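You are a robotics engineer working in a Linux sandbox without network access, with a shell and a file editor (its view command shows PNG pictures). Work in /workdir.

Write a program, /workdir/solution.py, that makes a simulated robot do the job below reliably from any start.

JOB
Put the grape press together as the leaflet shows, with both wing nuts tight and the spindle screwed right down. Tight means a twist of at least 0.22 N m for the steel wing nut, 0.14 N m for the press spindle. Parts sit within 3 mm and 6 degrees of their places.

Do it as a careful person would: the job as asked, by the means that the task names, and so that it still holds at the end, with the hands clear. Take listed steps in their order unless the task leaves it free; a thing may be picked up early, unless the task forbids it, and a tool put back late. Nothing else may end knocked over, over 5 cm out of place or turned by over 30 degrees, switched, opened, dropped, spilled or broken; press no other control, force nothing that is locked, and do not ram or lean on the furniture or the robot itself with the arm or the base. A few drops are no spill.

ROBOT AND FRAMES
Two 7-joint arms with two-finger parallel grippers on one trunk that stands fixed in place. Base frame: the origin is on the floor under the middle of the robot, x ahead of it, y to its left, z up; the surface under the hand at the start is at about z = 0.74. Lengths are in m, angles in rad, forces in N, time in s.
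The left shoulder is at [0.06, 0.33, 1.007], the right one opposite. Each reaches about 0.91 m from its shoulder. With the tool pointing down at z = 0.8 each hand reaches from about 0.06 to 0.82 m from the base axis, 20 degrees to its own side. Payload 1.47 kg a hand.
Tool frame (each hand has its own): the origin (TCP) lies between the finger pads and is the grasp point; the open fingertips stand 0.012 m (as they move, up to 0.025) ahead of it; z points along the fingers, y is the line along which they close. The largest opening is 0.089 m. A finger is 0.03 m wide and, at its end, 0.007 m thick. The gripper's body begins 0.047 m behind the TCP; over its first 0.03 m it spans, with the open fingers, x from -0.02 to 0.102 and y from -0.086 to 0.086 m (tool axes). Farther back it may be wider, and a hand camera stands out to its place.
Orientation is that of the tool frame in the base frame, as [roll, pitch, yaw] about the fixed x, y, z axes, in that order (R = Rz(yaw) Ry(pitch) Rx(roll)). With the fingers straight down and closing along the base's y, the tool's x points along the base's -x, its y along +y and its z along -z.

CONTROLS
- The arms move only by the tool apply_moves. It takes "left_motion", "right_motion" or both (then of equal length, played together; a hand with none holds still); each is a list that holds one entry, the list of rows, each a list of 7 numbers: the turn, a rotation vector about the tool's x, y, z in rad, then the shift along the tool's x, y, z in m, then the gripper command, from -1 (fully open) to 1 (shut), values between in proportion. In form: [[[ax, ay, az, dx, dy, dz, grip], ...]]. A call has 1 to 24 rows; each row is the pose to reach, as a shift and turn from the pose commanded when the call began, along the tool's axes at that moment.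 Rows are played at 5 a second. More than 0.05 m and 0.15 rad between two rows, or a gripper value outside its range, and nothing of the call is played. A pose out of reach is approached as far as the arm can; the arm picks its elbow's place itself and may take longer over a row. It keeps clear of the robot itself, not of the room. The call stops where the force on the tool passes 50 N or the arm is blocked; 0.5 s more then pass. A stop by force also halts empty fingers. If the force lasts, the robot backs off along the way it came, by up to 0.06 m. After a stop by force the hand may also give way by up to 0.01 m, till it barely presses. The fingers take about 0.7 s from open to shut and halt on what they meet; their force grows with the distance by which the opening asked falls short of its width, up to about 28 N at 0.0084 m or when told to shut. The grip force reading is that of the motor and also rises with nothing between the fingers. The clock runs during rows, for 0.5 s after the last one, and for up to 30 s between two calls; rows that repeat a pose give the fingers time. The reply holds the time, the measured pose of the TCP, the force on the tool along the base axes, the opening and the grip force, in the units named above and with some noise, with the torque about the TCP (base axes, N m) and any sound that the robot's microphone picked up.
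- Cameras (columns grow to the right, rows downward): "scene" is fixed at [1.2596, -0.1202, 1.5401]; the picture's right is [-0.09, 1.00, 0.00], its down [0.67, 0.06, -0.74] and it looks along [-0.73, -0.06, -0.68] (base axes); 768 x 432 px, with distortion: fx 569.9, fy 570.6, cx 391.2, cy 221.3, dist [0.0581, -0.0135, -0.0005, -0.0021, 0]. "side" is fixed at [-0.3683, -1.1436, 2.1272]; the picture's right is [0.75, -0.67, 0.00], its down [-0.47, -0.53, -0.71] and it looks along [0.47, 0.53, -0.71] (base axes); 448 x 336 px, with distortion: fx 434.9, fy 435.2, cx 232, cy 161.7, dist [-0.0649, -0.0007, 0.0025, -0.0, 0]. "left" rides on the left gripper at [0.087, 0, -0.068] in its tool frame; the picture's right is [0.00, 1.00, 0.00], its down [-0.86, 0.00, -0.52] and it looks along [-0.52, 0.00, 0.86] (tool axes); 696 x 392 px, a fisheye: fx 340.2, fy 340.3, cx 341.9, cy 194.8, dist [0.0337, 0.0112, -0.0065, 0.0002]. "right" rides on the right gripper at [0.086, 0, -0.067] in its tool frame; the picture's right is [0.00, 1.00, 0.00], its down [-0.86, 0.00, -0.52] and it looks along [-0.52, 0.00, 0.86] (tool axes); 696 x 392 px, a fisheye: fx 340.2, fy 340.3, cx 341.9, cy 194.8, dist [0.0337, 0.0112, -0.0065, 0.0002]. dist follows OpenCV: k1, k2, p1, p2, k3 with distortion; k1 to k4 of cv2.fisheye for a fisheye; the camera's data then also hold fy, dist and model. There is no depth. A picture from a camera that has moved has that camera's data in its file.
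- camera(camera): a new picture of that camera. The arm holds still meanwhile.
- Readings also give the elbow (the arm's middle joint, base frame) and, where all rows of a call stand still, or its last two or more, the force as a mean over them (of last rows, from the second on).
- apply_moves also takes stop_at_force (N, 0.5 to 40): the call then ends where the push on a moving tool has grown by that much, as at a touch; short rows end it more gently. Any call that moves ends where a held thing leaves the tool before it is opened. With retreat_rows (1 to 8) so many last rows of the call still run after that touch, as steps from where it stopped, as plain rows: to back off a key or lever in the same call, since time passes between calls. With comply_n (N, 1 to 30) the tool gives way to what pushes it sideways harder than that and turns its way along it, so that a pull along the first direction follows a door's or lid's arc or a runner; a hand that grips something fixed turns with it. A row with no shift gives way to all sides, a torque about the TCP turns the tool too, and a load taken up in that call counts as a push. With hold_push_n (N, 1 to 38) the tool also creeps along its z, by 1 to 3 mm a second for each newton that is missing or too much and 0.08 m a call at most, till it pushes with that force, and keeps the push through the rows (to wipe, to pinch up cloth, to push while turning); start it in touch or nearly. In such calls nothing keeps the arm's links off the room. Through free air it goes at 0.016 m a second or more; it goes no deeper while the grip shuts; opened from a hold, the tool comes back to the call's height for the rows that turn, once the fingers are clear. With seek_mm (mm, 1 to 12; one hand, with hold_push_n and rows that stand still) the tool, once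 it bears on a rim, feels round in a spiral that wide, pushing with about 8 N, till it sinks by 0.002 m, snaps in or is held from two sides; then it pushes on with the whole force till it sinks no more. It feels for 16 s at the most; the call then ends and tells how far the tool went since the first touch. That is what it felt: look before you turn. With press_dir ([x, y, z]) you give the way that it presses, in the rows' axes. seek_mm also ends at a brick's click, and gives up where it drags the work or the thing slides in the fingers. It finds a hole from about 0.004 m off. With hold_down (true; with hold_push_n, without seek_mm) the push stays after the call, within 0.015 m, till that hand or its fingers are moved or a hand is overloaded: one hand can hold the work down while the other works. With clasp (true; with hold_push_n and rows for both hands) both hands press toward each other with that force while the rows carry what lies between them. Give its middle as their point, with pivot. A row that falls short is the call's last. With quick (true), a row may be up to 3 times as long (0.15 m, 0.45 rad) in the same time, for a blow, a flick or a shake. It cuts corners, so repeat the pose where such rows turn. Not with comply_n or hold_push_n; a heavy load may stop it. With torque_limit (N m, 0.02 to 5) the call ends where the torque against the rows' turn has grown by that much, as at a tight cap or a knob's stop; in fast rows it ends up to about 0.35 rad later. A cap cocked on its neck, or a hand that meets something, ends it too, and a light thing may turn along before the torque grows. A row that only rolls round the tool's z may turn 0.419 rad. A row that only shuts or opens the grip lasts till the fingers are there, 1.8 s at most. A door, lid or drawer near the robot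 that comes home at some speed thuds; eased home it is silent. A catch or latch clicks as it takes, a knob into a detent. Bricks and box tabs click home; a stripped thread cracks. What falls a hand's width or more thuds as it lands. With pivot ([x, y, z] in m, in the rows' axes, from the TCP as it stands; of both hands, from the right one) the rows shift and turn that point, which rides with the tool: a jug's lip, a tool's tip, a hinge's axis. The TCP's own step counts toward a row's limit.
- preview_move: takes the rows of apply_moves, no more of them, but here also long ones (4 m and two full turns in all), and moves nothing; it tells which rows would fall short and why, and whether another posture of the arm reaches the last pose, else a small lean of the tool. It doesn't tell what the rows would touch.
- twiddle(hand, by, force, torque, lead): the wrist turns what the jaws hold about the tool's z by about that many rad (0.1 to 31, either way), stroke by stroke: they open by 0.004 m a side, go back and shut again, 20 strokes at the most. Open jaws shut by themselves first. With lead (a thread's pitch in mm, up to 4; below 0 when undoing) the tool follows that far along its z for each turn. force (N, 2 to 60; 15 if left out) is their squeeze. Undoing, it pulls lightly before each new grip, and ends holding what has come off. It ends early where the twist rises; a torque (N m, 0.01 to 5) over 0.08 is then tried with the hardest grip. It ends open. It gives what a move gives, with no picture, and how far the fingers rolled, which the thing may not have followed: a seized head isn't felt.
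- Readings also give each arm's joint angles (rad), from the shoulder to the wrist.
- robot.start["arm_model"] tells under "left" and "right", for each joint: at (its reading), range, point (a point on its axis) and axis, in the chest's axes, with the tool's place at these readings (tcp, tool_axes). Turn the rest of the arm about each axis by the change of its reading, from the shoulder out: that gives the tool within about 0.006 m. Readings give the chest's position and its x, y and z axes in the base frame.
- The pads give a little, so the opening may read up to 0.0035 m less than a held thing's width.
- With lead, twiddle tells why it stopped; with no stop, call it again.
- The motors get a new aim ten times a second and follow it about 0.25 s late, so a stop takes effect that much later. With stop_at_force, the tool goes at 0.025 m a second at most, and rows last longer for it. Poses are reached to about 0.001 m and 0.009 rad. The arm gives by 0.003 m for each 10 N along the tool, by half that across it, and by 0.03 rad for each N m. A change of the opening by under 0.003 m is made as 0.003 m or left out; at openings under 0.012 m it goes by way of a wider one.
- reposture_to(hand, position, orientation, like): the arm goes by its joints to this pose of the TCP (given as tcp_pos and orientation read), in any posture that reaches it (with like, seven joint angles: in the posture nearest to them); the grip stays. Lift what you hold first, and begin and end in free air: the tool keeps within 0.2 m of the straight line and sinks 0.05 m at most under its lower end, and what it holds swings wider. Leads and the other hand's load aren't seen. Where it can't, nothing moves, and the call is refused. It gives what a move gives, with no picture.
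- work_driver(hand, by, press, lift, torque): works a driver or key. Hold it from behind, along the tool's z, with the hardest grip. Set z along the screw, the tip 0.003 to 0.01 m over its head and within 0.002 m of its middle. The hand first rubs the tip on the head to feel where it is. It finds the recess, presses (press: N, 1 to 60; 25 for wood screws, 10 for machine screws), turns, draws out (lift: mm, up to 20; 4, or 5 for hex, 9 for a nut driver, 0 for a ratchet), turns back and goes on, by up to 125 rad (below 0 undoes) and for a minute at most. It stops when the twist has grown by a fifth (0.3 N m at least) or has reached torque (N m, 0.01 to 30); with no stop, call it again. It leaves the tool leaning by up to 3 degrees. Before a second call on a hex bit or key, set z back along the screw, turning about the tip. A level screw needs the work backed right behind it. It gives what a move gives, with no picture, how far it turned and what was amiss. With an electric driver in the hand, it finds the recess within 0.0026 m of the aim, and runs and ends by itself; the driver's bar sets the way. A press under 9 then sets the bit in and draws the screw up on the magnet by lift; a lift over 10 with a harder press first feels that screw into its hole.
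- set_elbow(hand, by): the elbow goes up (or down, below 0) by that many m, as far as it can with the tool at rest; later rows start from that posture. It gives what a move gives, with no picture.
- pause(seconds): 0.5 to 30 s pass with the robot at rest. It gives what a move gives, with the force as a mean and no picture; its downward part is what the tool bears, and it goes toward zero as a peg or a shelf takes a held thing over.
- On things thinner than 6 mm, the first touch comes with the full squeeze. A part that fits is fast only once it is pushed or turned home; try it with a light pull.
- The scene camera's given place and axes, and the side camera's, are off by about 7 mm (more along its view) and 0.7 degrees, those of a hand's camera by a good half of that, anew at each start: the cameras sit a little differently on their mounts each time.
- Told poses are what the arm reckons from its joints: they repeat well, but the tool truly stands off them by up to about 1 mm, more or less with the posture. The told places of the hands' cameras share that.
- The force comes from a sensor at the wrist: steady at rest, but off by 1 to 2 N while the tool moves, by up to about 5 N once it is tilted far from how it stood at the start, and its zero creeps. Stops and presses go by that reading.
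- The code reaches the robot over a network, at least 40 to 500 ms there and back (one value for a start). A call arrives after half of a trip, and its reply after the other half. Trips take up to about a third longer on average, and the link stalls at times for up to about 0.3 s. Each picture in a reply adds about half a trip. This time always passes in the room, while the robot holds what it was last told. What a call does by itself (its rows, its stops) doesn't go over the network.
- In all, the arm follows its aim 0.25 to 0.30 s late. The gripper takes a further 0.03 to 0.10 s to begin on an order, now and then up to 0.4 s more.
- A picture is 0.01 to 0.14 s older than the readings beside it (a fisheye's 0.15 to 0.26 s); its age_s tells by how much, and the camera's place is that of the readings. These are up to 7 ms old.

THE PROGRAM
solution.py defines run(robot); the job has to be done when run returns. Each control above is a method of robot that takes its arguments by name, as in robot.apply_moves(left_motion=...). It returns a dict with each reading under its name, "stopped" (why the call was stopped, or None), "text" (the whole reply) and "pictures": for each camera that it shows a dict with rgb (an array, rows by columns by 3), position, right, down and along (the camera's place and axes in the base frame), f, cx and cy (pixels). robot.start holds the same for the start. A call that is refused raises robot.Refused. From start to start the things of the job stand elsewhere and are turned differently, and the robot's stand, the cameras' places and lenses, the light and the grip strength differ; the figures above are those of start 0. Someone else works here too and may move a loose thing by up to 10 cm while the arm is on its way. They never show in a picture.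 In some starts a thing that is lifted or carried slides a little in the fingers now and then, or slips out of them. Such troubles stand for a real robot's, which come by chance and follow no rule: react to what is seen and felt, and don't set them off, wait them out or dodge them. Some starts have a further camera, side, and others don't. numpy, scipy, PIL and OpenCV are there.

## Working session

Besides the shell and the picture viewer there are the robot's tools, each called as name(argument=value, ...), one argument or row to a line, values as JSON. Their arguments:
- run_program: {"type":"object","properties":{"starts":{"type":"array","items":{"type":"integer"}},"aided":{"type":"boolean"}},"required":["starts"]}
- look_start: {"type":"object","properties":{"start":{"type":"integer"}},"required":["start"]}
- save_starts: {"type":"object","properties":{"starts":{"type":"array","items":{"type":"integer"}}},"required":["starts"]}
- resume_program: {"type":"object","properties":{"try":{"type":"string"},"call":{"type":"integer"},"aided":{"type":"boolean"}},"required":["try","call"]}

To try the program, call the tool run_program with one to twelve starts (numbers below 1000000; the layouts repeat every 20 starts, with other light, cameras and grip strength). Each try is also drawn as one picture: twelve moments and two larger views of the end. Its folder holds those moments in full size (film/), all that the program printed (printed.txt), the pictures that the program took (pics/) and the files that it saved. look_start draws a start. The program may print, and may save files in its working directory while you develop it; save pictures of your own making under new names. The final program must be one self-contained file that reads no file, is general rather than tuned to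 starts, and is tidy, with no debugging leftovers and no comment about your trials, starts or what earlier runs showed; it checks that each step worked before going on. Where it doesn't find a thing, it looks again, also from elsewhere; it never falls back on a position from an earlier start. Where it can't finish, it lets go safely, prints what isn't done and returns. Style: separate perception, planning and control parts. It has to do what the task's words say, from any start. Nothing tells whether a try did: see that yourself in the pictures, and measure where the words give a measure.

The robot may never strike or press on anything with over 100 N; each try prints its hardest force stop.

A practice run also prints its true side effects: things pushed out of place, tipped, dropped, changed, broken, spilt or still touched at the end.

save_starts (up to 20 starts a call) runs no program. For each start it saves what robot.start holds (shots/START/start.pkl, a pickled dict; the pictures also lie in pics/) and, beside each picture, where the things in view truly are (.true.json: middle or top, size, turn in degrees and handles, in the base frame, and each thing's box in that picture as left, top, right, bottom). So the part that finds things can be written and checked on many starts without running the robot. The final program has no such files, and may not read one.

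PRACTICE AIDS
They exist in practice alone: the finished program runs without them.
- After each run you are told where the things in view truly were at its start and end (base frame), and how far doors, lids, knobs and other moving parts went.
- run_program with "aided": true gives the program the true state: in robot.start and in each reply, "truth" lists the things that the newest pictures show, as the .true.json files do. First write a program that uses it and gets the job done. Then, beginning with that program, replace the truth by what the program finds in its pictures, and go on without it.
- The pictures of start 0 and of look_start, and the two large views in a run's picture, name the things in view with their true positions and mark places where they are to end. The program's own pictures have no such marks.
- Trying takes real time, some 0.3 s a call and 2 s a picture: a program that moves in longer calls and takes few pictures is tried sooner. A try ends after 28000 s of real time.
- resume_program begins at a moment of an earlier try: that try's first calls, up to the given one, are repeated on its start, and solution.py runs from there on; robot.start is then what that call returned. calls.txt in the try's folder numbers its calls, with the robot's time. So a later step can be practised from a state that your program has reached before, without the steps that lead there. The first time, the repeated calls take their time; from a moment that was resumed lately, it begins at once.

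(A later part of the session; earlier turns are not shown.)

```bash
cd /workdir && cat src/p4b_planner.py src/p5a_arm.py src/p5b_handling.py
```

```text
# ======================================================================================================================
# Planning: grips, places to put things down, and ways that keep clear
# ======================================================================================================================

HOVER = 0.05                # how far the hand stands over a grip before it goes down
REGRIP_COST = 4.0


def lowest(frame, boxes):
    """The height over the table of the lowest corner of boxes that are given in a frame."""
    return float(carry(frame, boxes[:, CORNERS, np.arange(3)])[..., 2].min()) - TABLE


def arched(heights):
    """The lowest profile over the heights that has no dip."""
    heights = np.array(heights)
    for start, end in itertools.combinations(range(len(heights)), 2):
        heights[start:end] = np.maximum(heights[start:end], heights[start] + (heights[end] - heights[start]) * np.arange(end - start) / (end - start))
    return heights


class Obstacles:
    """The surfaces of things, as points."""

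    def __init__(self, things):
        points = np.concatenate([carry(thing.frame, thing.kind.skin) for thing in things] + [np.zeros((1, 3))])
        self.points = points[np.argsort(points[:, 2])]

    def above(self, height):
        return self.points[np.searchsorted(self.points[:, 2], height):]

    def room(self, frame, boxes, enough):
        """The least distance, up to enough, from boxes that are given in a frame."""
        points = carry(inverse(frame), self.above(TABLE + lowest(frame, boxes) - enough))
        points = points[np.all((points > boxes[:, 0].min(0) - enough) & (points < boxes[:, 1].max(0) + enough), 1)]
        for low, high in boxes:
            outside = np.maximum(low - points, points - high)
            outside = outside[outside.max(1) < enough]
            if len(outside):
                enough = min(enough, float(np.min(np.linalg.norm(np.maximum(outside, 0), axis=1) + np.minimum(outside.max(1), 0))))
        return enough

    def lift(self, frame, boxes, margin):
        """How far boxes that are given in a frame have to be raised to pass over everything with a margin."""
        floor = lowest(frame, boxes)
        lift, points = max(margin - floor, 0.0), self.above(TABLE + floor - margin)
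        corners = carry(frame, boxes[:, CORNERS, np.arange(3)]).reshape(-1, 3)[:, :2]
        points = points[np.all((points[:, :2] > corners.min(0) - 1.5 * margin) & (points[:, :2] < corners.max(0) + 1.5 * margin), 1)]
        points, up = carry(inverse(frame), points), np.where(np.abs(frame[2, :3]) < 1e-6, 1e-6, frame[2, :3])
        for low, high in boxes if len(points) else ():
            first, second = (points - low + margin) / up, (points - high - margin) / up
            leave = np.maximum(first, second).min(1)
            lift = leave[leave > np.minimum(first, second).max(1)].max(initial=lift)
        return float(lift)

    def forearm_room(self, joint_points):
        balls = np.linspace(joint_points[5], joint_points[3], 5)
        points = self.above(balls[:, 2].min() - 0.1)
        return float(np.linalg.norm(points[:, None] - balls, axis=2).min(initial=1.0)) - 0.065


class Move:
    """An arm takes a thing by a grip and puts it at goal. turn tells which of the thing's like sides the grip is on."""

    def __init__(self, thing, arm, grip, turn, goal, final, cost):
        self.thing, self.arm, self.grip, self.turn, self.goal, self.final, self.cost = thing, arm, grip, turn, goal, final, cost


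class Shove:
    """An arm slides a thing along the table by some way, with shut fingers that go from start to end."""

    def __init__(self, thing, arm, start, end, way, cost):
        self.thing, self.arm, self.start, self.end, self.way, self.cost = thing, arm, start, end, way, cost


class Planner:
    """Chooses arms, grips and ways. failures are the tool's poses at which something went wrong."""

    def __init__(self, arms, scene):
        self.arms, self.scene = arms, scene
        self.failures = []

    def slack(self, point):
        """For each arm, how easily it reaches a point from above."""
        return [arm.kinematics.slack(facing(point, 0)) for arm in self.arms]

    def hardest(self, seats):
        """The seat that is farthest out: it is filled while there is most room around it."""
        return min(seats, key=lambda seat: max(self.slack((self.scene.base.frame @ seat.place)[:3, 3])))

    def obstacles(self, without=None):
        return Obstacles([thing for thing in self.scene.things if thing is not without])

    @staticmethod
    def posture_cost(kinematics, tool, obstacles):
        """How awkward the pose is for the arm: infinite where it is out of reach."""
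        joints = kinematics.solve(tool)
        if joints is None or abs(joints[6]) > 2.55 or abs(joints[4]) > 2.0 or joints[5] < 0.2 or joints[3] > 2.85:
            return math.inf
        if obstacles.forearm_room(kinematics.forward(joints)[1]) < 0.01:
            return math.inf
        return 0.08 * joints[6] ** 2 + 2 * max(abs(joints[6]) - 2.0, 0) + 0.3 * joints[4] ** 2 + 2 * max(0.5 - joints[5], 0)

    def cost(self, arm, tool, grip, obstacles):
        """What it costs to have the hand at a grip: infinite where it cannot come down there."""
        slack = min(arm.kinematics.slack(shift(z=rise) @ tool) for rise in (0, 0.03))
        if slack < 0.004 or tool[2, 2] > -0.5:
            return math.inf
        boxes = hand_boxes(grip.opening, fingertip(grip.width))
        if lowest(tool, boxes) < 0.0005 or lowest(tool, boxes[8:]) < 0.008:
            return math.inf
        fingers = obstacles.room(tool, boxes[[0, 1, 4, 5]], 0.008)
        if fingers < 0.0005:
            return math.inf
        hand = obstacles.room(tool, boxes[[2, 3, 6, 7, *range(8, len(boxes))]], 0.02)
        if hand < 0.002:
            return math.inf
        failures = sum(np.abs(tool - other)[:3, 3].max() < 0.006 and np.abs(tool - other).max() < 0.15 for other in self.failures)
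        return (self.posture_cost(arm.kinematics, tool, obstacles) + 2 * max(1 - slack / 0.03, 0) ** 2 + 2 * failures ** 2
                + 2 * (1 - fingers / 0.008) ** 2 + 2 * (1 - hand / 0.02) ** 2)

    def options(self, kind, frame, obstacles, holds, setting_down=False):
        """For each (arm, grip) that can be at a thing in this pose: the least cost, and the thing's turn for it."""
        found = {}
        for arm, grip in holds:
            cant = grip.cant if setting_down and frame[2, 2] > 0.9 else np.eye(4)
            cost, index = min((self.cost(arm, frame @ like @ cant @ grip.tool, grip, obstacles), index)
                              for index, like in enumerate(kind.turns))
            if cost < math.inf:
                found[arm, grip] = cost, kind.turns[index]
        return found

    def free_spots(self, kind, obstacles, count=8):
        """Places on the table with room around them, apart from one another."""
        grid = np.array([point[:2] for point in level_grid(WORKPLACE, 0.02, TABLE)[0] if self.scene.on_ground(point, 0.015)])
        room = cKDTree(obstacles.points[:, :2]).query(grid)[0] - kind.radius
        far = np.min([np.linalg.norm(grid - arm.kinematics.shoulder[:2], axis=1) for arm in self.arms], 0)
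        merit = np.where(room > 0.015, np.minimum(room, 0.07) - 0.15 * np.abs(far - 0.5), -np.inf)
        spots = []
        while len(spots) < count and merit.max() > -np.inf:
            spots.append(grid[merit.argmax()])
            merit[np.linalg.norm(grid - spots[-1], axis=1) < 0.09] = -np.inf
        return spots

    def rests(self, kind, obstacles):
        """Poses in which a thing may be put down between two grips."""
        frames = []
        for (x, y), rest in itertools.product(self.free_spots(kind, obstacles), kind.rests):
            span = 2 * math.pi / (len(kind.turns) if rest[2, 2] > 0.9 else 1)
            middle = carry(rest, kind.middle)
            frames += [shift(x, y, TABLE) @ turn(Z, yaw) @ shift(-middle[0], -middle[1]) @ rest
                       for yaw in np.arange(0, span - 1e-6, math.pi / 4)]
        return frames

    def next_move(self, things, goal, final_grips):
        """The first move on the best way for one of the things to its goal, by way of the table where it has to be."""
        kind = things[0].kind
        holds = list(itertools.product(self.arms, kind.grips + kind.shank_grips(things[0].frame)))
        obstacles = self.obstacles(things[0] if len(things) == 1 else None)
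        onward = {hold: (cost, goal @ like, True) for hold, (cost, like)
                  in self.options(kind, goal, obstacles, [hold for hold in holds if hold[1] in final_grips]).items()}
        takes = [(thing, self.options(kind, thing.frame, self.obstacles(thing), holds)) for thing in things]

        def best():
            moves = [Move(thing, *hold, like, *onward[hold][1:], cost + hold[1].cost + onward[hold][0])
                     for thing, options in takes for hold, (cost, like) in options.items() if hold in onward]
            return min(moves, key=lambda move: move.cost, default=None)

        if onward and (best() is None or best().cost > 2 * REGRIP_COST):
            stations, newest = self.rests(kind, obstacles), list(onward)
            for last in (False, True):
                wanted = [hold for hold in holds if not last or any(hold in options for _, options in takes)]
                newest = self.lead_back(kind, stations, obstacles, onward, newest, wanted)
        return best()

    def lead_back(self, kind, stations, obstacles, onward, holds, wanted):
        """Adds to onward the wanted holds that can put the thing down where one of the given holds can take it up."""
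        ways = []
        for frame in stations:
            costs = [cost + hold[1].cost + onward[hold][0] for hold, (cost, _) in self.options(kind, frame, obstacles, holds).items()]
            if costs:
                ways.append((REGRIP_COST + min(costs), frame))
        added = set()
        for rest, frame in sorted(ways, key=lambda way: way[0]):
            hopeful = [hold for hold in wanted if rest + 0.5 < onward.get(hold, (math.inf,))[0]]
            for hold, (cost, like) in self.options(kind, frame, obstacles, hopeful, True).items():
                if cost + rest < onward.get(hold, (math.inf,))[0]:
                    onward[hold] = cost + rest, frame @ like, False
                    added.add(hold)
        return [hold for hold in wanted if hold in added]

    def shove(self, things):
        """The best way to slide one of the things to where it can be gripped, or None."""
        shoves, everything = [], self.obstacles()
        for thing in things:
            kind, others, points = thing.kind, self.obstacles(thing), carry(thing.frame, thing.kind.skin)
            for heading, length in itertools.product(np.arange(16) * math.pi / 8, (0.025, 0.05, 0.08)):
                way, across = turned(Z * heading).T[:2]
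                frames = [pose(way * length * share) @ thing.frame for share in (0.33, 0.67, 1)]
                if any(self.scene.clashes(kind, frame, thing) for frame in frames) or not self.scene.on_ground(carry(frames[-1], kind.middle), 0):
                    continue
                holds = itertools.product(self.arms, kind.grips + kind.shank_grips(frames[-1]))
                onward = [cost + grip.cost for (_, grip), (cost, _) in self.options(kind, frames[-1], others, holds).items()]
                for arm, aside, lean, side in itertools.product(self.arms, (0, -0.3, 0.3), (0, 0.25, 0.5), (1, -1)) if onward else ():
                    lane = thing.middle + across * aside * kind.radius
                    behind = ((points - lane) @ way)[np.abs((points - lane) @ across) < 0.016].min(initial=0) - 0.018 - 0.02 * lean
                    outward = np.cross(turned(Z * arm.kinematics.bearing(lane)) @ X, Z)
                    start = pose(lane + way * behind, turned(outward * lean)) @ turn(Z, heading + side * math.pi / 2) @ SHOVING.tool
                    start = shift(z=points[:, 2].min() - TABLE + 0.002 - lowest(start, hand_boxes(0, fingertip(0))[:2])) @ start
                    end = pose(way * (length + 0.011)) @ start
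                    cost = self.cost(arm, start, SHOVING, everything) + min(onward) + 6 * abs(aside) + 2 * lean + 10 * length
                    if cost < math.inf:
                        shoves.append(Shove(thing, arm, start, end, way * length, cost + self.cost(arm, end, SHOVING, others)))
        return min((shove for shove in shoves if shove.cost < math.inf), key=lambda shove: shove.cost, default=None)

    @staticmethod
    def hand_parts(arm, load):
        """The boxes of the hand, as it is and as it will be, and of its load; each set with its frame in the tool's."""
        parts = [(np.eye(4), hand_boxes(opening, fingertip(min(opening, 0.03)))) for opening in {arm.opening, max(arm.opening, arm.asked_opening)}]
        return parts + ([(load.frame, load.kind.bounds[None])] if load else [])

    def viewpoint(self, arm, target, distance, heading, floor, load=None):
        """A pose from which the camera has the target just clear of the fingers, with the hand floor over the table at least."""
        kinematics, obstacles, ahead = arm.kinematics, self.obstacles(), turned(Z * heading) @ X
        upright = facing(ahead * (0.087 - 0.34 * distance) + Z * (0.94 * distance - 0.068), heading)
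        across = np.cross(turned(Z * kinematics.bearing(target)) @ X, Z)
        for tilt in np.arange(0, 0.61, 0.05):
            tool = pose(target, turned(across * tilt)) @ upright
            if kinematics.slack(tool) > 0.012:
                break
        for _ in range(4):
            tool = kinematics.drawn_in(tool)
            tool = shift(z=max(max(floor - lowest(tool @ offset, boxes), obstacles.lift(tool @ offset, boxes, 0.03))
                               for offset, boxes in self.hand_parts(arm, load))) @ tool
        return kinematics.drawn_in(tool)

    def way(self, arm, goal, load=None):
        """Poses that take the hand and its load over whatever stands between it and goal."""
        obstacles, kinematics, parts = self.obstacles(), arm.kinematics, self.hand_parts(arm, load)

        def room(tool):
            return min(obstacles.room(tool @ offset, boxes, 0.012) for offset, boxes in parts)

        track, best = kinematics.swing(arm.aim, goal), None
        wanted = min(room(arm.aim), room(goal)) - 0.002
        for margin, bend in itertools.product((0.022, 0.012, 0.006), (0, 0.7, -0.7)):
            poses = [kinematics.drawn_in(tool, bend) for tool in track]
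            for _ in range(5):
                lifts = [max(obstacles.lift(tool @ offset, boxes, margin) for offset, boxes in parts) for tool in poses]
                if max(lifts) < 0.002:
                    break
                heights = arched([tool[2, 3] + lift for tool, lift in zip(poses, lifts)])
                poses = [kinematics.drawn_in(shift(z=height - tool[2, 3]) @ tool, bend) for tool, height in zip(track, heights)]
            ends = between(arm.aim, poses[0], 0.01) + between(poses[-1], goal, 0.01)
            merit = min(min(map(room, ends)) - wanted, 0.004 - max(lifts), min(map(kinematics.slack, poses)))
            if best is None or merit > best[0]:
                best = merit, [arm.aim, poses[0], *poses[::2], poses[-1], goal]
            if merit >= 0:
                break
        return [tool for start, end in zip(best[1], best[1][1:]) for tool in between(start, end, 0.047, 0.145)]


# ======================================================================================================================
# Control: moving an arm
# ======================================================================================================================

class Trouble(Exception):
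    """A step did not go as planned."""


class Arm:
    """One arm with its hand and camera. aim is the commanded pose of the tool, tool the measured one."""

    def __init__(self, robot, side):
        start = robot.start
        self.robot, self.side = robot, side
        self.kinematics = Kinematics(start["arm_model"][side], pose(start["chest position"], np.array(start["chest axes"]).T))
        self.mount = Mount()
        self.asked_opening = FULL_OPENING
        self.bias, self.pairs = np.zeros(3), []
        self.note(start)
        self.aim = self.tool

    def note(self, reply):
        side = self.side
        self.reading = pose(reply[side + "_tcp_pos"], Rotation.from_euler("xyz", reply[side + "_orientation"]).as_matrix())
        self.tool = pose(self.bias) @ self.reading
        self.joints = np.array(reply[side + "_joint angles"], float)
        self.opening = float(reply[side + "_width"])
        self.force = np.array(reply.get(side + "_mean force", reply[side + "_wrist_force"]), float)
        self.torque = np.array(reply[side + "_ft_torque"], float)
        self.stopped = reply["stopped"]
        self.short = any(key.startswith(side + " hand out of reach") for key in reply)
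        self.reply = reply

    def play(self, poses, **options):
        """Runs the tool through the poses. Tells whether it got to the end."""
        poses, grip = list(poses), np.clip(1 - 2 * self.asked_opening / FULL_OPENING, -1, 1)
        while poses:
            rows, back = [], inverse(self.aim)
            for step in (back @ entry for entry in poses[:24]):
                rotation = rotation_vector(step)
                if rows and np.linalg.norm(rotation) > 2.9:
                    break
                rows.append([float(value) for value in (*rotation, *step[:3, 3], grip)])
            self.note(self.robot.apply_moves(**{self.side + "_motion": [rows]}, **options))
            if self.stopped or self.short:
                self.aim = self.tool
                return False
            self.aim, poses = poses[len(rows) - 1], poses[len(rows):]
        return True

    def set_opening(self, opening):
        self.asked_opening = opening
        self.play([self.aim] * 2)

    def reposture(self, goal):
        """Goes to the pose by the joints, into the posture with the elbow up."""
        joints = self.kinematics.solve(goal)
        self.note(self.robot.reposture_to(hand=self.side, position=[float(value) for value in goal[:3, 3]], like=joints.tolist(),
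                                          orientation=Rotation.from_matrix(goal[:3, :3]).as_euler("xyz").tolist()))
        self.aim = self.tool

    def look(self):
        """Takes a picture. The camera's place is the finest reading of the tool's pose, so aim is set by it."""
        picture = self.robot.camera(camera=self.side)["pictures"][self.side]
        told = told_place(picture)
        self.pairs.append((self.reading, told))
        self.aim = self.tool = told @ inverse(self.camera_on_tool())
        return View(picture, self.mount, self.tool, placed(finger_screens(self.opening), self.tool))

    def camera_on_tool(self):
        """The camera's told place in the tool's frame, set apart from the steady bias of the tool's readings."""
        slopes = np.concatenate([np.c_[tool[:3, :3], np.eye(3)] for tool, _ in self.pairs] + [np.eye(6)[3:] * 0.5])
        offsets = np.concatenate([(camera - tool)[:3, 3] for tool, camera in self.pairs] + [np.zeros(3)])
        place, self.bias = np.linalg.lstsq(slopes, offsets, rcond=None)[0].reshape(2, 3)
        return pose(place, Rotation.from_matrix([tool[:3, :3].T @ camera[:3, :3] for tool, camera in self.pairs]).mean().as_matrix())


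# ======================================================================================================================
# Control: taking, carrying and setting down
# ======================================================================================================================

TOUCH = 5.0                 # the force at which a guarded move stops
ON_TABLE = (0.004, 0.004, 0.0003, 0, 0, 0.08)
IN_FINGERS = (0.0003, 0.00002, 0.0003, 0.001, 0.004, 0.001)


def note(*words):
    pass


class Hands:
    """Both arms at work on the things of the scene."""

    def __init__(self, arms, scene):
        self.arms, self.scene = arms, scene
        self.planner = Planner(arms, scene)
        self.busy = None

    @staticmethod
    def parking(arm):
        return facing((0.4, math.copysign(0.55, arm.kinematics.shoulder[1]), 1.08), math.pi)

    def travel(self, arm, goal, load=None, held=None):
        if self.busy not in (None, arm):
            self.busy.asked_opening = FULL_OPENING
            self.busy.play(self.planner.way(self.busy, self.parking(self.busy)))
        self.busy = arm
        if not arm.play(self.planner.way(arm, goal, load, held) + [goal] * 2):
            raise Trouble("the %s arm did not get through" % arm.side)

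    def over(self, arm, tool, rise):
        return arm.kinematics.drawn_in(shift(z=rise) @ tool)

    def take(self, move):
        """Looks at the thing from over it, grips it and lifts it a little. Gives its pose in the tool's frame."""
        arm, thing, grip = move.arm, move.thing, move.grip
        arm.asked_opening = grip.opening
        self.travel(arm, self.over(arm, thing.frame @ move.turn @ grip.tool, HOVER))
        frame, support = self.scene.refine(thing, [arm.look()], ON_TABLE)
        note("take", thing.kind.name, arm.side, "moved", 1000 * (frame - thing.frame)[:3, 3], "support %.2f" % support)
        thing.frame = frame
        tool = thing.frame @ move.turn @ grip.tool
        arm.play(between(arm.aim, shift(z=0.028) @ tool))
        if not arm.play(between(arm.aim, tool, 0.005) + [tool], stop_at_force=TOUCH):
            raise Trouble("the fingers met something over the " + thing.kind.name)
        arm.set_opening(0.0)
        note("  width %.4f" % arm.opening, "force", arm.force)
        if not -0.004 < arm.opening - grip.width < 0.002:
            raise Trouble("the fingers missed the " + thing.kind.name)
        arm.play([shift(z=0.028) @ tool] * 2)
        note("  lifted %.4f" % arm.opening, "force", arm.force, arm.torque)
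        return inverse(grip.tool)

    def check_hold(self, arm, view, kind, held):
        """The pose of the held thing in the tool's frame, as the view shows it."""
        body = Body(placed(kind.solids, held), np.eye(4), IN_FINGERS, in_hand=True, step=0.001)
        fit([(body, view)], (6, 4, 3, 2, 1.5))
        note("  in hand", 1000 * body.frame[:3, 3], rotation_vector(body.frame), "support %.2f" % body.support, body.count)
        return body.frame @ held

    def bring(self, move, held, rise):
        """Carries the thing over its goal and looks at both. Gives the tool's pose that puts it there."""
        arm, thing, base = move.arm, move.thing, self.scene.base
        goal = move.goal if move.final or move.goal[2, 2] < 0.9 else move.goal @ move.grip.cant
        self.travel(arm, self.over(arm, goal @ inverse(held), rise), thing, held)
        view = arm.look()
        held = self.check_hold(arm, view, thing.kind, held)
        thing.frame = arm.tool @ held
        if move.final:
            frame, support = self.scene.refine(base, [view], (0.002, 0.002, 0.0003, 0, 0, 0.005), (3, 2, 1.5, 1))
            note("  base moved", 1000 * (frame - base.frame)[:3, 3], "support %.2f" % support)
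            goal = frame @ inverse(base.frame) @ goal
        return goal @ inverse(held)

    def lower(self, arm, tool, mouth):
        """Goes down to the pose, slowly from mouth above it. Gives how far above it the hand came to rest."""
        near = shift(z=mouth + 0.003) @ tool
        arm.play(between(arm.aim, self.over(arm, near, 0.008)) + [near], stop_at_force=TOUCH) and arm.play(
            between(near, tool, 0.0025) + [tool], stop_at_force=TOUCH)
        note("  lowered", 1000 * (arm.tool - tool)[:3, 3], arm.force, arm.stopped)
        return arm.tool[2, 3] - tool[2, 3]

    def let_go(self, arm, opening, rise=0.028):
        arm.set_opening(opening)
        arm.play([shift(z=rise) @ arm.aim])
```

```bash
cd /workdir && cat devtail.py dev.py t23.py last.sh fake.py
```

```text
# ---- dev only ----
import pickle as _pickle, time as _time, base64 as _b64, zlib as _zlib
np.set_printoptions(precision=3, suppress=True, linewidth=160)
STATE = None
_log = open('notes.txt', 'w')
def note(*w): print(*w, file=_log); _log.flush()
class Logged:
    def __init__(s, robot):
        s.r = robot; s.Refused = robot.Refused; s.start = dict(robot.start); s.f = open('log.pkl', 'wb'); s.n = 0; s.t0 = _time.time()
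        if STATE:
            s.n = STATE['call']
            for k, v in STATE['start'].items(): s.start.setdefault(k, v)
        s.dump('start', {}, s.start)
    def dump(s, name, kw, rep):
        rep = dict(rep)
        rep['pictures'] = {c: {k: v for k, v in p.items() if k != 'rgb'} for c, p in rep.get('pictures', {}).items()}
        rep['real'] = _time.time() - s.t0; rep['call'] = s.n
        _pickle.dump((name, kw, rep), s.f); s.f.flush()
    def __getattr__(s, name):
        def call(**kw):
            s.n += 1
            try: rep = getattr(s.r, name)(**kw)
            except s.Refused as e:
                s.dump(name, kw, {'refused': str(e)}); note('REFUSED', name, e); raise
            s.dump(name, kw, rep)
            odd = {k: v for k, v in rep.items() if k not in s.start and not any(w in k for w in ('joints allow', 'mean force', 'stops so far', 'taken', 'truth', 'every row', 'stopped in'))}
            if odd or rep.get('stopped'): note('  [%d] %s %s %s' % (s.n, name, (rep.get('stopped') or '')[:70], odd or ''))
            return rep
        return call
_KINDS = {k.name: k for k in list(globals().values()) if isinstance(k, Kind)}
_states = open('states.pkl', 'wb')
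def _plain(x):
    if isinstance(x, np.ndarray): return ('nd', x.tolist())
    if isinstance(x, (list, tuple)): return [_plain(v) for v in x]
    if isinstance(x, dict): return {k: _plain(v) for k, v in x.items()}
    return x
def _unplain(x):
    if isinstance(x, tuple): return np.array(x[1])
    if isinstance(x, list): return [_unplain(v) for v in x]
    if isinstance(x, dict): return {k: _unplain(v) for k, v in x.items()}
    return x
def snapshot(h):
    r = h.arms[0].robot
    _pickle.dump(_plain(dict(call=r.n, start={k: v for k, v in r.start.items() if k != 'pictures' and k != 'truth'}, ground=h.scene.ground,
        things=[(t.kind.name, t.frame, t.fitted) for t in h.scene.things], busy=h.busy and h.busy.side,
        arms=[dict(error=a.mount.error, pairs=a.pairs, bias=a.bias, asked=a.asked_opening, aim=a.aim) for a in h.arms])), _states); _states.flush()
def restore(h):
    S = _unplain(STATE); h.scene.things = []; h.scene.ground = S['ground'].astype(np.float32)
    for n, f, done in S['things']: t = Thing(_KINDS[n], f); t.fitted = done; h.scene.things.append(t)
    for a, d in zip(h.arms, S['arms']):
        a.mount.error, a.pairs, a.bias, a.asked_opening, a.aim = d['error'], d['pairs'], d['bias'], d['asked'], d['aim']; a.tool = pose(a.bias) @ a.reading
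        if a.side == S['busy']: h.busy = a
    for a in h.arms:
        if np.linalg.norm((a.aim - a.tool)[:3, 3]) > 0.004: print('DIVERGED', a.side, (a.aim - a.tool)[:3, 3]); a.aim = a.tool
"""dev helpers: loads the src parts into this namespace"""
import glob, json, pickle, os, sys, time
from PIL import Image, ImageDraw
for _f in sorted(glob.glob('/workdir/src/p*.py')):
    exec(compile(open(_f).read(), _f, 'exec'))
np.set_printoptions(precision=4, suppress=True, linewidth=160)
def br(a,g=0.7): return (255*(np.asarray(a)/255.)**g).astype(np.uint8)
def sheet(ims,cols,path='v/a.png'):
    ims=[Image.fromarray(i) if isinstance(i,np.ndarray) else i for i in ims]
    w=max(i.width for i in ims);h=max(i.height for i in ims)
    W=Image.new('RGB',(w*cols,h*((len(ims)+cols-1)//cols)))
    for k,i in enumerate(ims): W.paste(i,((k%cols)*w,(k//cols)*h))
    W.save(path)
def picture(path):
    path=path.replace('.png','').replace('.json','')
    d=json.load(open(path+'.json')); d['rgb']=np.array(Image.open(path+'.png').convert('RGB')); return d
def draw(view,bodies,k=3,size=None,g=0.7,pad=12,dots=True):
    uv=[view.project(carry(b.seen_frame(view),b.outline(view)[0])) for b in bodies]
    allp=np.concatenate(uv)
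    if len(allp)==0: allp=np.array([[0,0],[695,391]])
    lo=(allp.min(0)-pad).astype(int); hi=(allp.max(0)+pad).astype(int)
    if size:
        c=(lo+hi)/2; h=int(max(hi-lo)/2); lo=(c-h).astype(int); hi=lo+2*h; k=size/(2*h)
    im=Image.fromarray(br(view.rgb,g)).crop((*lo,*hi)); im=im.resize((int(round(im.width*k)),int(round(im.height*k))),Image.BICUBIC); d=ImageDraw.Draw(im)
    if dots:
      for i,p in enumerate(uv):
        for u,v in (p-lo+0.5)*k: d.rectangle((u-0.5,v-0.5,u+0.5,v+0.5),fill=[(0,255,0),(0,255,255),(255,255,0),(255,0,255)][i%4])
    return im
def energy(solids,frames_views,step=0.0015):
    "sum of edge contrast on the model's outline"
    tot=0;n=0
    for frame,v in frames_views:
        b=Body(solids,frame,np.ones(6),step=step); P,T=b.outline(v)
        if not len(P): continue
        P=carry(frame,P);T=T@frame[:3,:3].T
        a=v.project(P); nn=unit(v.project(P+1e-4*T)-a)[:,::-1]*(1,-1)
        ch=(v.read(v.tone,(a+nn*0.7)[None])-v.read(v.tone,(a-nn*0.7)[None]))[0]
        m=ch.mean(-1); c=np.sqrt(m**2+3*np.sum((ch-m[:,None])**2,-1))
        tot+=np.sum(c/(c+0.3)); n+=len(c)
    return tot/max(n,1)
def tune(make,dims,frames_views,span=0.002,rounds=2,keys=None):
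    "coordinate search of dimensions"
    dims=dict(dims)
    for r in range(rounds):
        for k in keys or dims:
            xs=dims[k]+np.linspace(-span,span,9)/(1+2*r)
            e=np.array([energy(make(**{**dims,k:x}),frames_views) for x in xs]); i=int(e.argmax())
            x=xs[i]
            if 0<i<8: x+=(xs[1]-xs[0])*0.5*(e[i-1]-e[i+1])/(e[i-1]-2*e[i]+e[i+1])
            dims[k]=round(float(x),5)
    return dims
def readlog(run):
    out=[]; f=open(f'{run}/log.pkl','rb')
    while True:
        try: out.append(pickle.load(f))
        except EOFError: break
    files=sorted(glob.glob(f'{run}/pics/*.png'),key=lambda p:int(os.path.basename(p).split('_')[0]))
    by={}
    for p in files: by.setdefault(p.split('_')[-1][:-4],[]).append(p)
    for name,kw,rep in out:
        for c,p in rep.get('pictures',{}).items(): p['file']=by[c].pop(0) if by.get(c) else None
    return out
def logviews(run,mounts=None,sel=None):
    "list of (call index, side, View)"
    mounts=mounts or {'left':Mount(),'right':Mount()}; out=[]; last=None
    for i,(name,kw,rep) in enumerate(readlog(run)):
        if 'left_tcp_pos' in rep: last=rep
        for c,p in rep.get('pictures',{}).items():
            if c in mounts and (sel is None or i in sel):
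                p=dict(p); p['rgb']=np.array(Image.open(p['file']).convert('RGB'))
                tool=pose(last[c+'_tcp_pos'],Rotation.from_euler('xyz',last[c+'_orientation']).as_matrix())
                v=View(p,mounts[c],tool,placed(finger_screens(last[c+'_width']),tool)); v.opening=last[c+'_width']; v.call=i; v.side=c; out.append(v)
    return out
def logviews(run,mounts=None,sel=None,cam=None):
    "Views of a run; view.tool from the camera's place"
    mounts=mounts or {'left':Mount(),'right':Mount()}; out=[]; last=None
    L=readlog(run)
    files=sorted(glob.glob(f'{run}/pics/*.png'),key=lambda p:int(os.path.basename(p).split('_')[0]))
    for c in ('left','right'):
        ps=[r['pictures'][c] for n,k,r in L if c in r.get('pictures',{})]; fs=[f for f in files if f.endswith(c+'.png')]
        for p,f in zip(ps[::-1],fs[::-1]): p['file']=f
    for i,(name,kw,rep) in enumerate(L):
        if 'left_tcp_pos' in rep: last=rep
        for c,p in rep.get('pictures',{}).items():
            call=rep.get('call',i)
            if c in mounts and (sel is None or call in sel) and p.get('file'):
                p=dict(p); p['rgb']=np.array(Image.open(p['file']).convert('RGB'))
                tool=pose(last[c+'_tcp_pos'],Rotation.from_euler('xyz',last[c+'_orientation']).as_matrix())
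                v=View(p,mounts[c],tool,[]); v.reading=tool
                if cam: v.tool=v.told@inverse(cam[c])
                v.screens=placed(finger_screens(last[c+'_width']),v.tool); v.opening=last[c+'_width']; v.call=call; v.side=c; out.append(v)
    return out
def states(run):
    f=open(f'{run}/states.pkl','rb'); st=[]
    def un(x):
        if isinstance(x,tuple): return np.array(x[1])
        if isinstance(x,list): return [un(v) for v in x]
        if isinstance(x,dict): return {k:un(v) for k,v in x.items()}
        return x
    while True:
        try: st.append(un(pickle.load(f)))
        except EOFError: return st
KINDS={k.name:k for k in list(globals().values()) if isinstance(k,Kind)}
def loadrun(run,sel=None,state=-1):
    "scene and views, calibrated as in the run's state"
    S=states(run)[state]; M={};cam={}
    for h,d in zip(('left','right'),S['arms']):
        M[h]=Mount(); M[h].error=d['error']; a=object.__new__(Arm); a.pairs=d['pairs']; cam[h]=a.camera_on_tool()
    sc=Scene(); sc.ground=S['ground'].astype(np.float32)
    for n,f,done in S['things']: t=Thing(KINDS[n],f); t.fitted=done; sc.things.append(t)
    return sc,logviews(run,M,sel,cam)
def truth(n):
    T={}
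    for f in glob.glob(f'/workdir/shots/{n%20}/pics/*.true.json'):
        for t in json.load(open(f))['things']: T[(t['name'],tuple(t['centre']))]=t
    return list(T.values())
def survey(n,run='022'):
    "views by side, tool poses as the program would have them"
    M={'left':Mount(),'right':Mount()}; S=states(f'runs/{run}_start{n}')[0]; cam={}
    for h,d in zip(('left','right'),S['arms']):
        a=object.__new__(Arm); a.pairs=d['pairs']; cam[h]=a.camera_on_tool()
    V=[v for v in logviews(f'runs/{run}_start{n}',M,None,cam) if 0<v.call<=S['call']]
    return M,V
def calsurvey(n):
    M,V=survey(n); f,e=pickle.load(open(f'/workdir/v/cal{n}.pkl','rb'))
    for h in M: M[h].error=e[h]
    return f,M,V
def overlay(view,things,k=1,g=0.7):
    im=Image.fromarray(br(view.rgb,g)); im=im.resize((int(im.width*k),int(im.height*k)),Image.BICUBIC); d=ImageDraw.Draw(im)
    for i,t in enumerate(things):
        p=view.project(visible_edges(placed(t.kind.solids,t.frame),view.eye,0.004,view.screens)[0])
        for u,v in (p[view.inside(p)]+0.5)*k: d.point((u,v),fill=[(0,255,0),(0,255,255),(255,255,0),(255,0,255)][i%4])
    return im
def loadscene(n):
    sc=Scene(); sc.things=[Thing(KINDS[k],f) for k,f in pickle.load(open(f'/workdir/v/scene{n}.pkl','rb'))]; return sc
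def closeup(V,kind,frame,count=3,size=200,dots=True,screens=()):
    pts=carry(frame,kind.core); vs=sorted([v for v in V if v.inside(v.project(pts),10).all() and not any(s.hides(pts,v.eye).any() for s in v.screens)],key=lambda v:np.linalg.norm(v.eye-pts.mean(0)))[:count]
    return [draw(v,[Body(kind.solids,frame,np.ones(6),screens=screens)],size=size,dots=dots) for v in vs]+[Image.new('RGB',(size,size))]*(count-len(vs))
from dev import *
class A: pass
def arms_of(n):
    st=pickle.load(open(f'shots/{n}/start.pkl','rb')); out=[]
    for side in ('left','right'):
        a=A(); a.side=side; a.kinematics=Kinematics(st['arm_model'][side],pose(st['chest position'],np.array(st['chest axes']).T)); out.append(a)
    return out
if __name__=='__main__':
  for n in map(int,sys.argv[1:]):
    sc=loadscene(n); t0=time.time()
    for r in sc.of(FULL_RACK): r.kind=RACK; sc.things+=[Thing(STAVE,r.frame@s) for s in SLOTS]
    sc.note_ground(); arms=arms_of(n); P=Planner(arms,sc); B=sc.base.frame; out=[]
    for step in leaflet_steps():
        step.sort(key=lambda s:max(a.kinematics.slack(facing((B@s.place)[:3,3],0)) for a in arms))
        for seat in step:
            w=''
            for i in range(6):
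                m=P.next_move(sc.loose(seat.kind),B@shift(z=seat.drop)@seat.place,seat.grips)
                if m is None:
                    t1=time.time(); sh=P.shove(sc.loose(seat.kind))
                    if sh is None: w+='NONE'; break
                    w+='shove%s%s(%.0f,%.0fs)>'%(sh.arm.side[0],(100*sh.way[:2]).round(),sh.cost,time.time()-t1); sh.thing.frame=pose(sh.way)@sh.thing.frame; continue
                w+='%s%s'%(m.arm.side[0],seat.kind.grips.index(m.grip) if m.grip in seat.kind.grips else 'S%.1f'%m.grip.cost)+('(%.0f)'%m.cost if m.cost>3.5 else '')+('' if m.final else '>'); m.thing.frame=m.goal
                if m.final: m.thing.fitted=True; m.thing.frame=B@seat.place; break
            out.append(w) if len(w)>2 else 0
        out.append('|')
    print(n,' '.join(out),'%.0fs'%(time.time()-t0),flush=True)
#!/bin/bash
# last.sh: notes of the newest run; picture indices as arguments make v/a.png
cd /workdir; date; R=$(ls -d runs/* | tail -1); cat $R/notes.txt | cut -c1-${W:-150}
python3 - "$R" "$@" <<'PY'
from dev import *
f=sorted(glob.glob(sys.argv[1]+'/pics/*.png'),key=lambda p:int(os.path.basename(p).split('_')[0])); print(len(f),'pictures')
ix=[int(a) for a in sys.argv[2:] if -len(f)<=int(a)<len(f)]
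if ix: sheet([br(picture(f[i])['rgb']) for i in ix],2)
PY
"""a kinematic stand-in for the robot, to catch slips in the code"""
import pickle, numpy as np, copy
from scipy.spatial.transform import Rotation
class Fake:
    class Refused(Exception): pass
    def __init__(s, n=0, widths=None):
        s.start = pickle.load(open(f'/workdir/shots/{n}/start.pkl','rb')); s.st = {k: v for k, v in s.start.items()}; s.st['stopped'] = None; s.start['stopped'] = None; s.w = {}
    def rep(s): r = dict(s.st); r['pictures'] = {}; return r
    def apply_moves(s, **kw):
        for h in ('left', 'right'):
            if h + '_motion' in kw:
                rows = np.array(kw[h + '_motion'][0]); assert len(rows) <= 24
                R = Rotation.from_rotvec(np.r_[np.zeros((1, 3)), rows[:, :3]])
                assert np.linalg.norm(np.diff(np.r_[np.zeros((1, 3)), rows[:, 3:6]], axis=0), axis=1).max() <= 0.05
                assert (R[:-1].inv() * R[1:]).magnitude().max() <= 0.42
                R0 = Rotation.from_euler('xyz', s.st[h + '_orientation'])
                s.st[h + '_tcp_pos'] = (s.st[h + '_tcp_pos'] + R0.apply(rows[-1, 3:6])).tolist(); s.st[h + '_orientation'] = (R0 * R[-1]).as_euler('xyz').tolist()
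                w = (1 - rows[-1, 6]) / 2 * 0.0888
                if w > 0.001: s.w[h] = w
                s.st[h + '_width'] = w if w > 0.001 else s.w[h] - 0.01; s.st['time'] += 0.2 * len(rows) + 0.5
        return s.rep()
    def reposture_to(s, hand, position, orientation, like): s.st[hand + '_tcp_pos'] = position; s.st[hand + '_orientation'] = orientation; return s.rep()
    def camera(s, camera):
        p = dict(s.start['pictures'][camera]); p['rgb'] = p['rgb'] * 0 + 100; R = Rotation.from_euler('xyz', s.st[camera + '_orientation'])
        p['position'] = s.st[camera + '_tcp_pos'] + R.apply([0.087, 0, -0.068])
        for k, v in (('right', (0, 1, 0)), ('down', (-.856, 0, -.5165)), ('along', (-.5165, 0, .856))): p[k] = R.apply(v)
        return {'pictures': {camera: p}}
    def __getattr__(s, n): return lambda **kw: s.rep()
if __name__ == '__main__':
    import os, sys; sys.path.insert(0, '/workdir'); import solution; os.chdir('/tmp'); solution.run(Fake(int(sys.argv[1]) if len(sys.argv) > 1 else 0))
```

```bash
cd /workdir && cat e8.py e7.py e6.py t20.py; ls runs | tail -30
```

```text
def run(robot):
    robot = Logged(robot); arms = [Arm(robot, s) for s in ('left', 'right')]; h = Hands(arms, Scene())
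    for a in arms: a.reposture(h.parking(a))
    for a, ys in zip(arms, ((0.42, 0.2, -0.02), (-0.54, -0.32, -0.1))):
        first = math.pi / 2 if a.side == 'right' else 3 * math.pi / 2
        for i, (hd, x) in enumerate(((first, 0.56), (math.pi, 0.62), (2 * math.pi - first, 0.56))):
            for y in ys[::(-1) ** i]:
                T = h.planner.viewpoint(a.kinematics, np.array([x, y, TABLE]), 0.39, hd)
                T = a.kinematics.drawn_in(shift(z=max(0, 0.28 - lowest(T, hand_boxes(FULL_OPENING, 0.012)))) @ T)
                h.travel(a, T); a.look(); note(a.side, T[:3, 3], T[:3, 2], a.joints, a.reply['time'])
    snapshot(h)
def strokes(h, a, B, held, tool, grip, seat, want, wide):
    st = lambda w: note(w, 'foot', 1000 * (inverse(B) @ a.tool @ held)[:3, 3], 'F', a.force, 'T', a.torque, 'w', a.opening, 'j7 %.2f' % a.joints[6], 't', a.reply['time'], a.stopped and a.stopped[:60])
    st('start')
    for i in range(30):
        start = a.aim; left = (inverse(B) @ a.tool @ held)[2, 3] - seat; n = 8 if left > 0.003 else 24
        done = not a.play([start @ turn(Z, math.pi * k / n) for k in range(1, n + 1)], torque_limit=0.1); st('turn %d' % i)
        if done: break
        z = a.tool[2, 3]; a.set_opening(wide); a.play([a.aim @ turn(Z, -math.pi * k / 8) for k in range(1, 9)])
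        a.asked_opening = grip.opening; a.play([shift(z=z - a.aim[2, 3]) @ a.aim] * 2); a.set_opening(0); st('   shut')
    note(a.reply['text'][-900:])
    for i in range(25):
        a.play([a.aim @ turn(Z, 0.03)] * 3); st('  more')
        if abs(a.torque[2]) > want: break
    a.look(); h.let_go(a, wide, 0.04); a.look()
def centred(a, tool):
    j = a.kinematics.solve(tool); return tool @ turn(Z, -math.pi / 2 - j[6])
def run(robot):
    h = setup(robot); sc = h.scene; B = sc.base.frame; L, R = h.arms
    goal = B @ shift(0, -POST_Y, 0.1725); upto_yoke(h); nut = upright(h, goal)
    m = h.planner.next_move([nut], goal, NUT.grips[:1]); a = m.arm
    m.goal = centred(a, m.goal @ m.grip.tool) @ inverse(m.grip.tool)
    held = h.take(m); tool = h.bring(m, held, 0.02); held = inverse(a.tool) @ nut.frame
    h.lower(a, shift(z=-0.011) @ tool, 0.011)
    strokes(h, a, B, held, tool, m.grip, 0.156, 0.3, 0.06); nut.frame = shift(z=-0.0165) @ m.goal; nut.fitted = True
    goal = B @ shift(z=0.125); sp = sc.of(SPINDLE)[0]
    for i in range(3):
        m = h.planner.next_move([sp], goal, SPINDLE.grips[:2]); a = m.arm; note('plan', SPINDLE.grips.index(m.grip), m.final)
        held = h.take(m); tool = h.bring(m, held, 0.05 if m.final else 0.03); h.lower(a, tool, 0.04 if m.final else 0.005); a.look()
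        a.set_opening(m.grip.opening); a.look(); a.play([a.aim @ shift(z=-0.04)]); sp.frame = m.goal
        if m.final: break
    g = HANDLE_GRIP; a.asked_opening = 0.06; T = sp.frame @ g.tool; h.travel(a, shift(z=0.04) @ T); v = a.look()
    sp.frame, s = sc.refine(sp, [v], (0.0005, 0.0005, 0.01, 0.01, 0.01, 0.3), (16, 10, 6, 4, 3, 2)); note('spindle', (inverse(B) @ sp.frame)[:3], s)
    snapshot(h)
    T = B @ shift(z=(inverse(B) @ sp.frame)[2, 3]) @ turn(Z, yaw_of(inverse(B) @ sp.frame)) @ g.tool
    T = min((T, T @ turn(Z, math.pi)), key=lambda t: abs(a.kinematics.solve(t)[6] + 1.2))
    h.travel(a, shift(z=0.03) @ T); a.asked_opening = g.opening; a.play(between(a.aim, T, 0.005), stop_at_force=5); a.set_opening(0)
    a.play(between(a.aim, shift(z=-0.015) @ T, 0.002), stop_at_force=3)
    strokes(h, a, B, inverse(g.tool), T, g, 0.1037, 0.2, 0.064)
def run6(h):
    sc = h.scene; B = sc.base.frame; L, R = h.arms
    goal = B @ shift(0, -POST_Y, 0.171)
    m = h.planner.next_move(sc.loose(NUT), goal, NUT.grips[:1]); a = m.arm
    held = h.take(m); tool = h.bring(m, held, 0.03); h.lower(a, tool, 0.004); a.look()
    a.set_opening(m.grip.opening); a.look(); a.play([a.aim @ shift(z=-0.04)]); m.thing.frame = m.goal; a.look()
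    snapshot(h)
    m = h.planner.next_move([m.thing], goal, NUT.grips[:1]); a = m.arm; note('second', NUT.grips.index(m.grip), m.final)
    held = h.take(m); tool = h.bring(m, held, 0.02); snapshot(h)
    h.lower(a, shift(z=-0.006) @ tool, 0.01); a.look(); note('foot', (inverse(B) @ a.tool @ held)[:3, 3], a.force)
    snapshot(h)
from dev import *
for n in map(int,sys.argv[1:]):
    f,M,V=calsurvey(n); sc=Scene(); sc.things=[Thing(BASE,f)]; F=Finder(sc,V); print(n,end=' '); T0=time.time()
    for kind,count in ((FULL_RACK,2),(HOOP,1),(PLATE,1),(YOKE,1),(STAND,1),(LEAFLET,1),(COLLAR,2),(SPINDLE,1),(NUT,2)):
        t0=time.time()
        if kind is LEAFLET: res=F.at_rest(kind,np.array([(f[0,3]+.2,f[1,3]-.3),(f[0,3]+.45,f[1,3]+.3)]),6,[turned(Z*a) for a in np.arange(-.7,.7,.035)])
        else: res=F.at_rest(kind,WORKPLACE,count+2)
        if kind is SPINDLE:
            print('[%.2f]'%res[0][0],end=' ')
            res=sorted(res[:1]+[e for s,g in res[:2] for e in F.tumbled(kind,around(carry(g,kind.middle),0.035),0.03,3)],key=lambda e:-e[0])
        new=[]
        for s,g in res:
            if len(new)<count and all(np.linalg.norm(t.middle-carry(g,kind.middle))>kind.girth for t in new): new.append(Thing(kind,g)); print('%s %.2f'%(kind.name[:4],s),end=' ')
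        rest=[s for s,g in res if all(np.linalg.norm(t.middle-carry(g,kind.middle))>0.01 for t in new)]
        print('(%.2f) %.0fs'%(max(rest+[0]),time.time()-t0),end=' | ')
        F.enter(new)
    print('%.0fs'%(time.time()-T0),flush=True)
    pickle.dump([(t.kind.name,t.frame) for t in sc.things],open(f'v/scene{n}.pkl','wb'))
006_start0
007_start1
007_start8
008_start0
009_start0
010_start0
011_start0
012_start0
013_start0
013_start20
014_start0
015_start0
016_start0
017_start0
018_start0
019_start0
020_start0
021_start0
022_start0
022_start1
022_start10
022_start11
022_start2
022_start3
022_start4
022_start5
022_start6
022_start7
022_start8
022_start9
```

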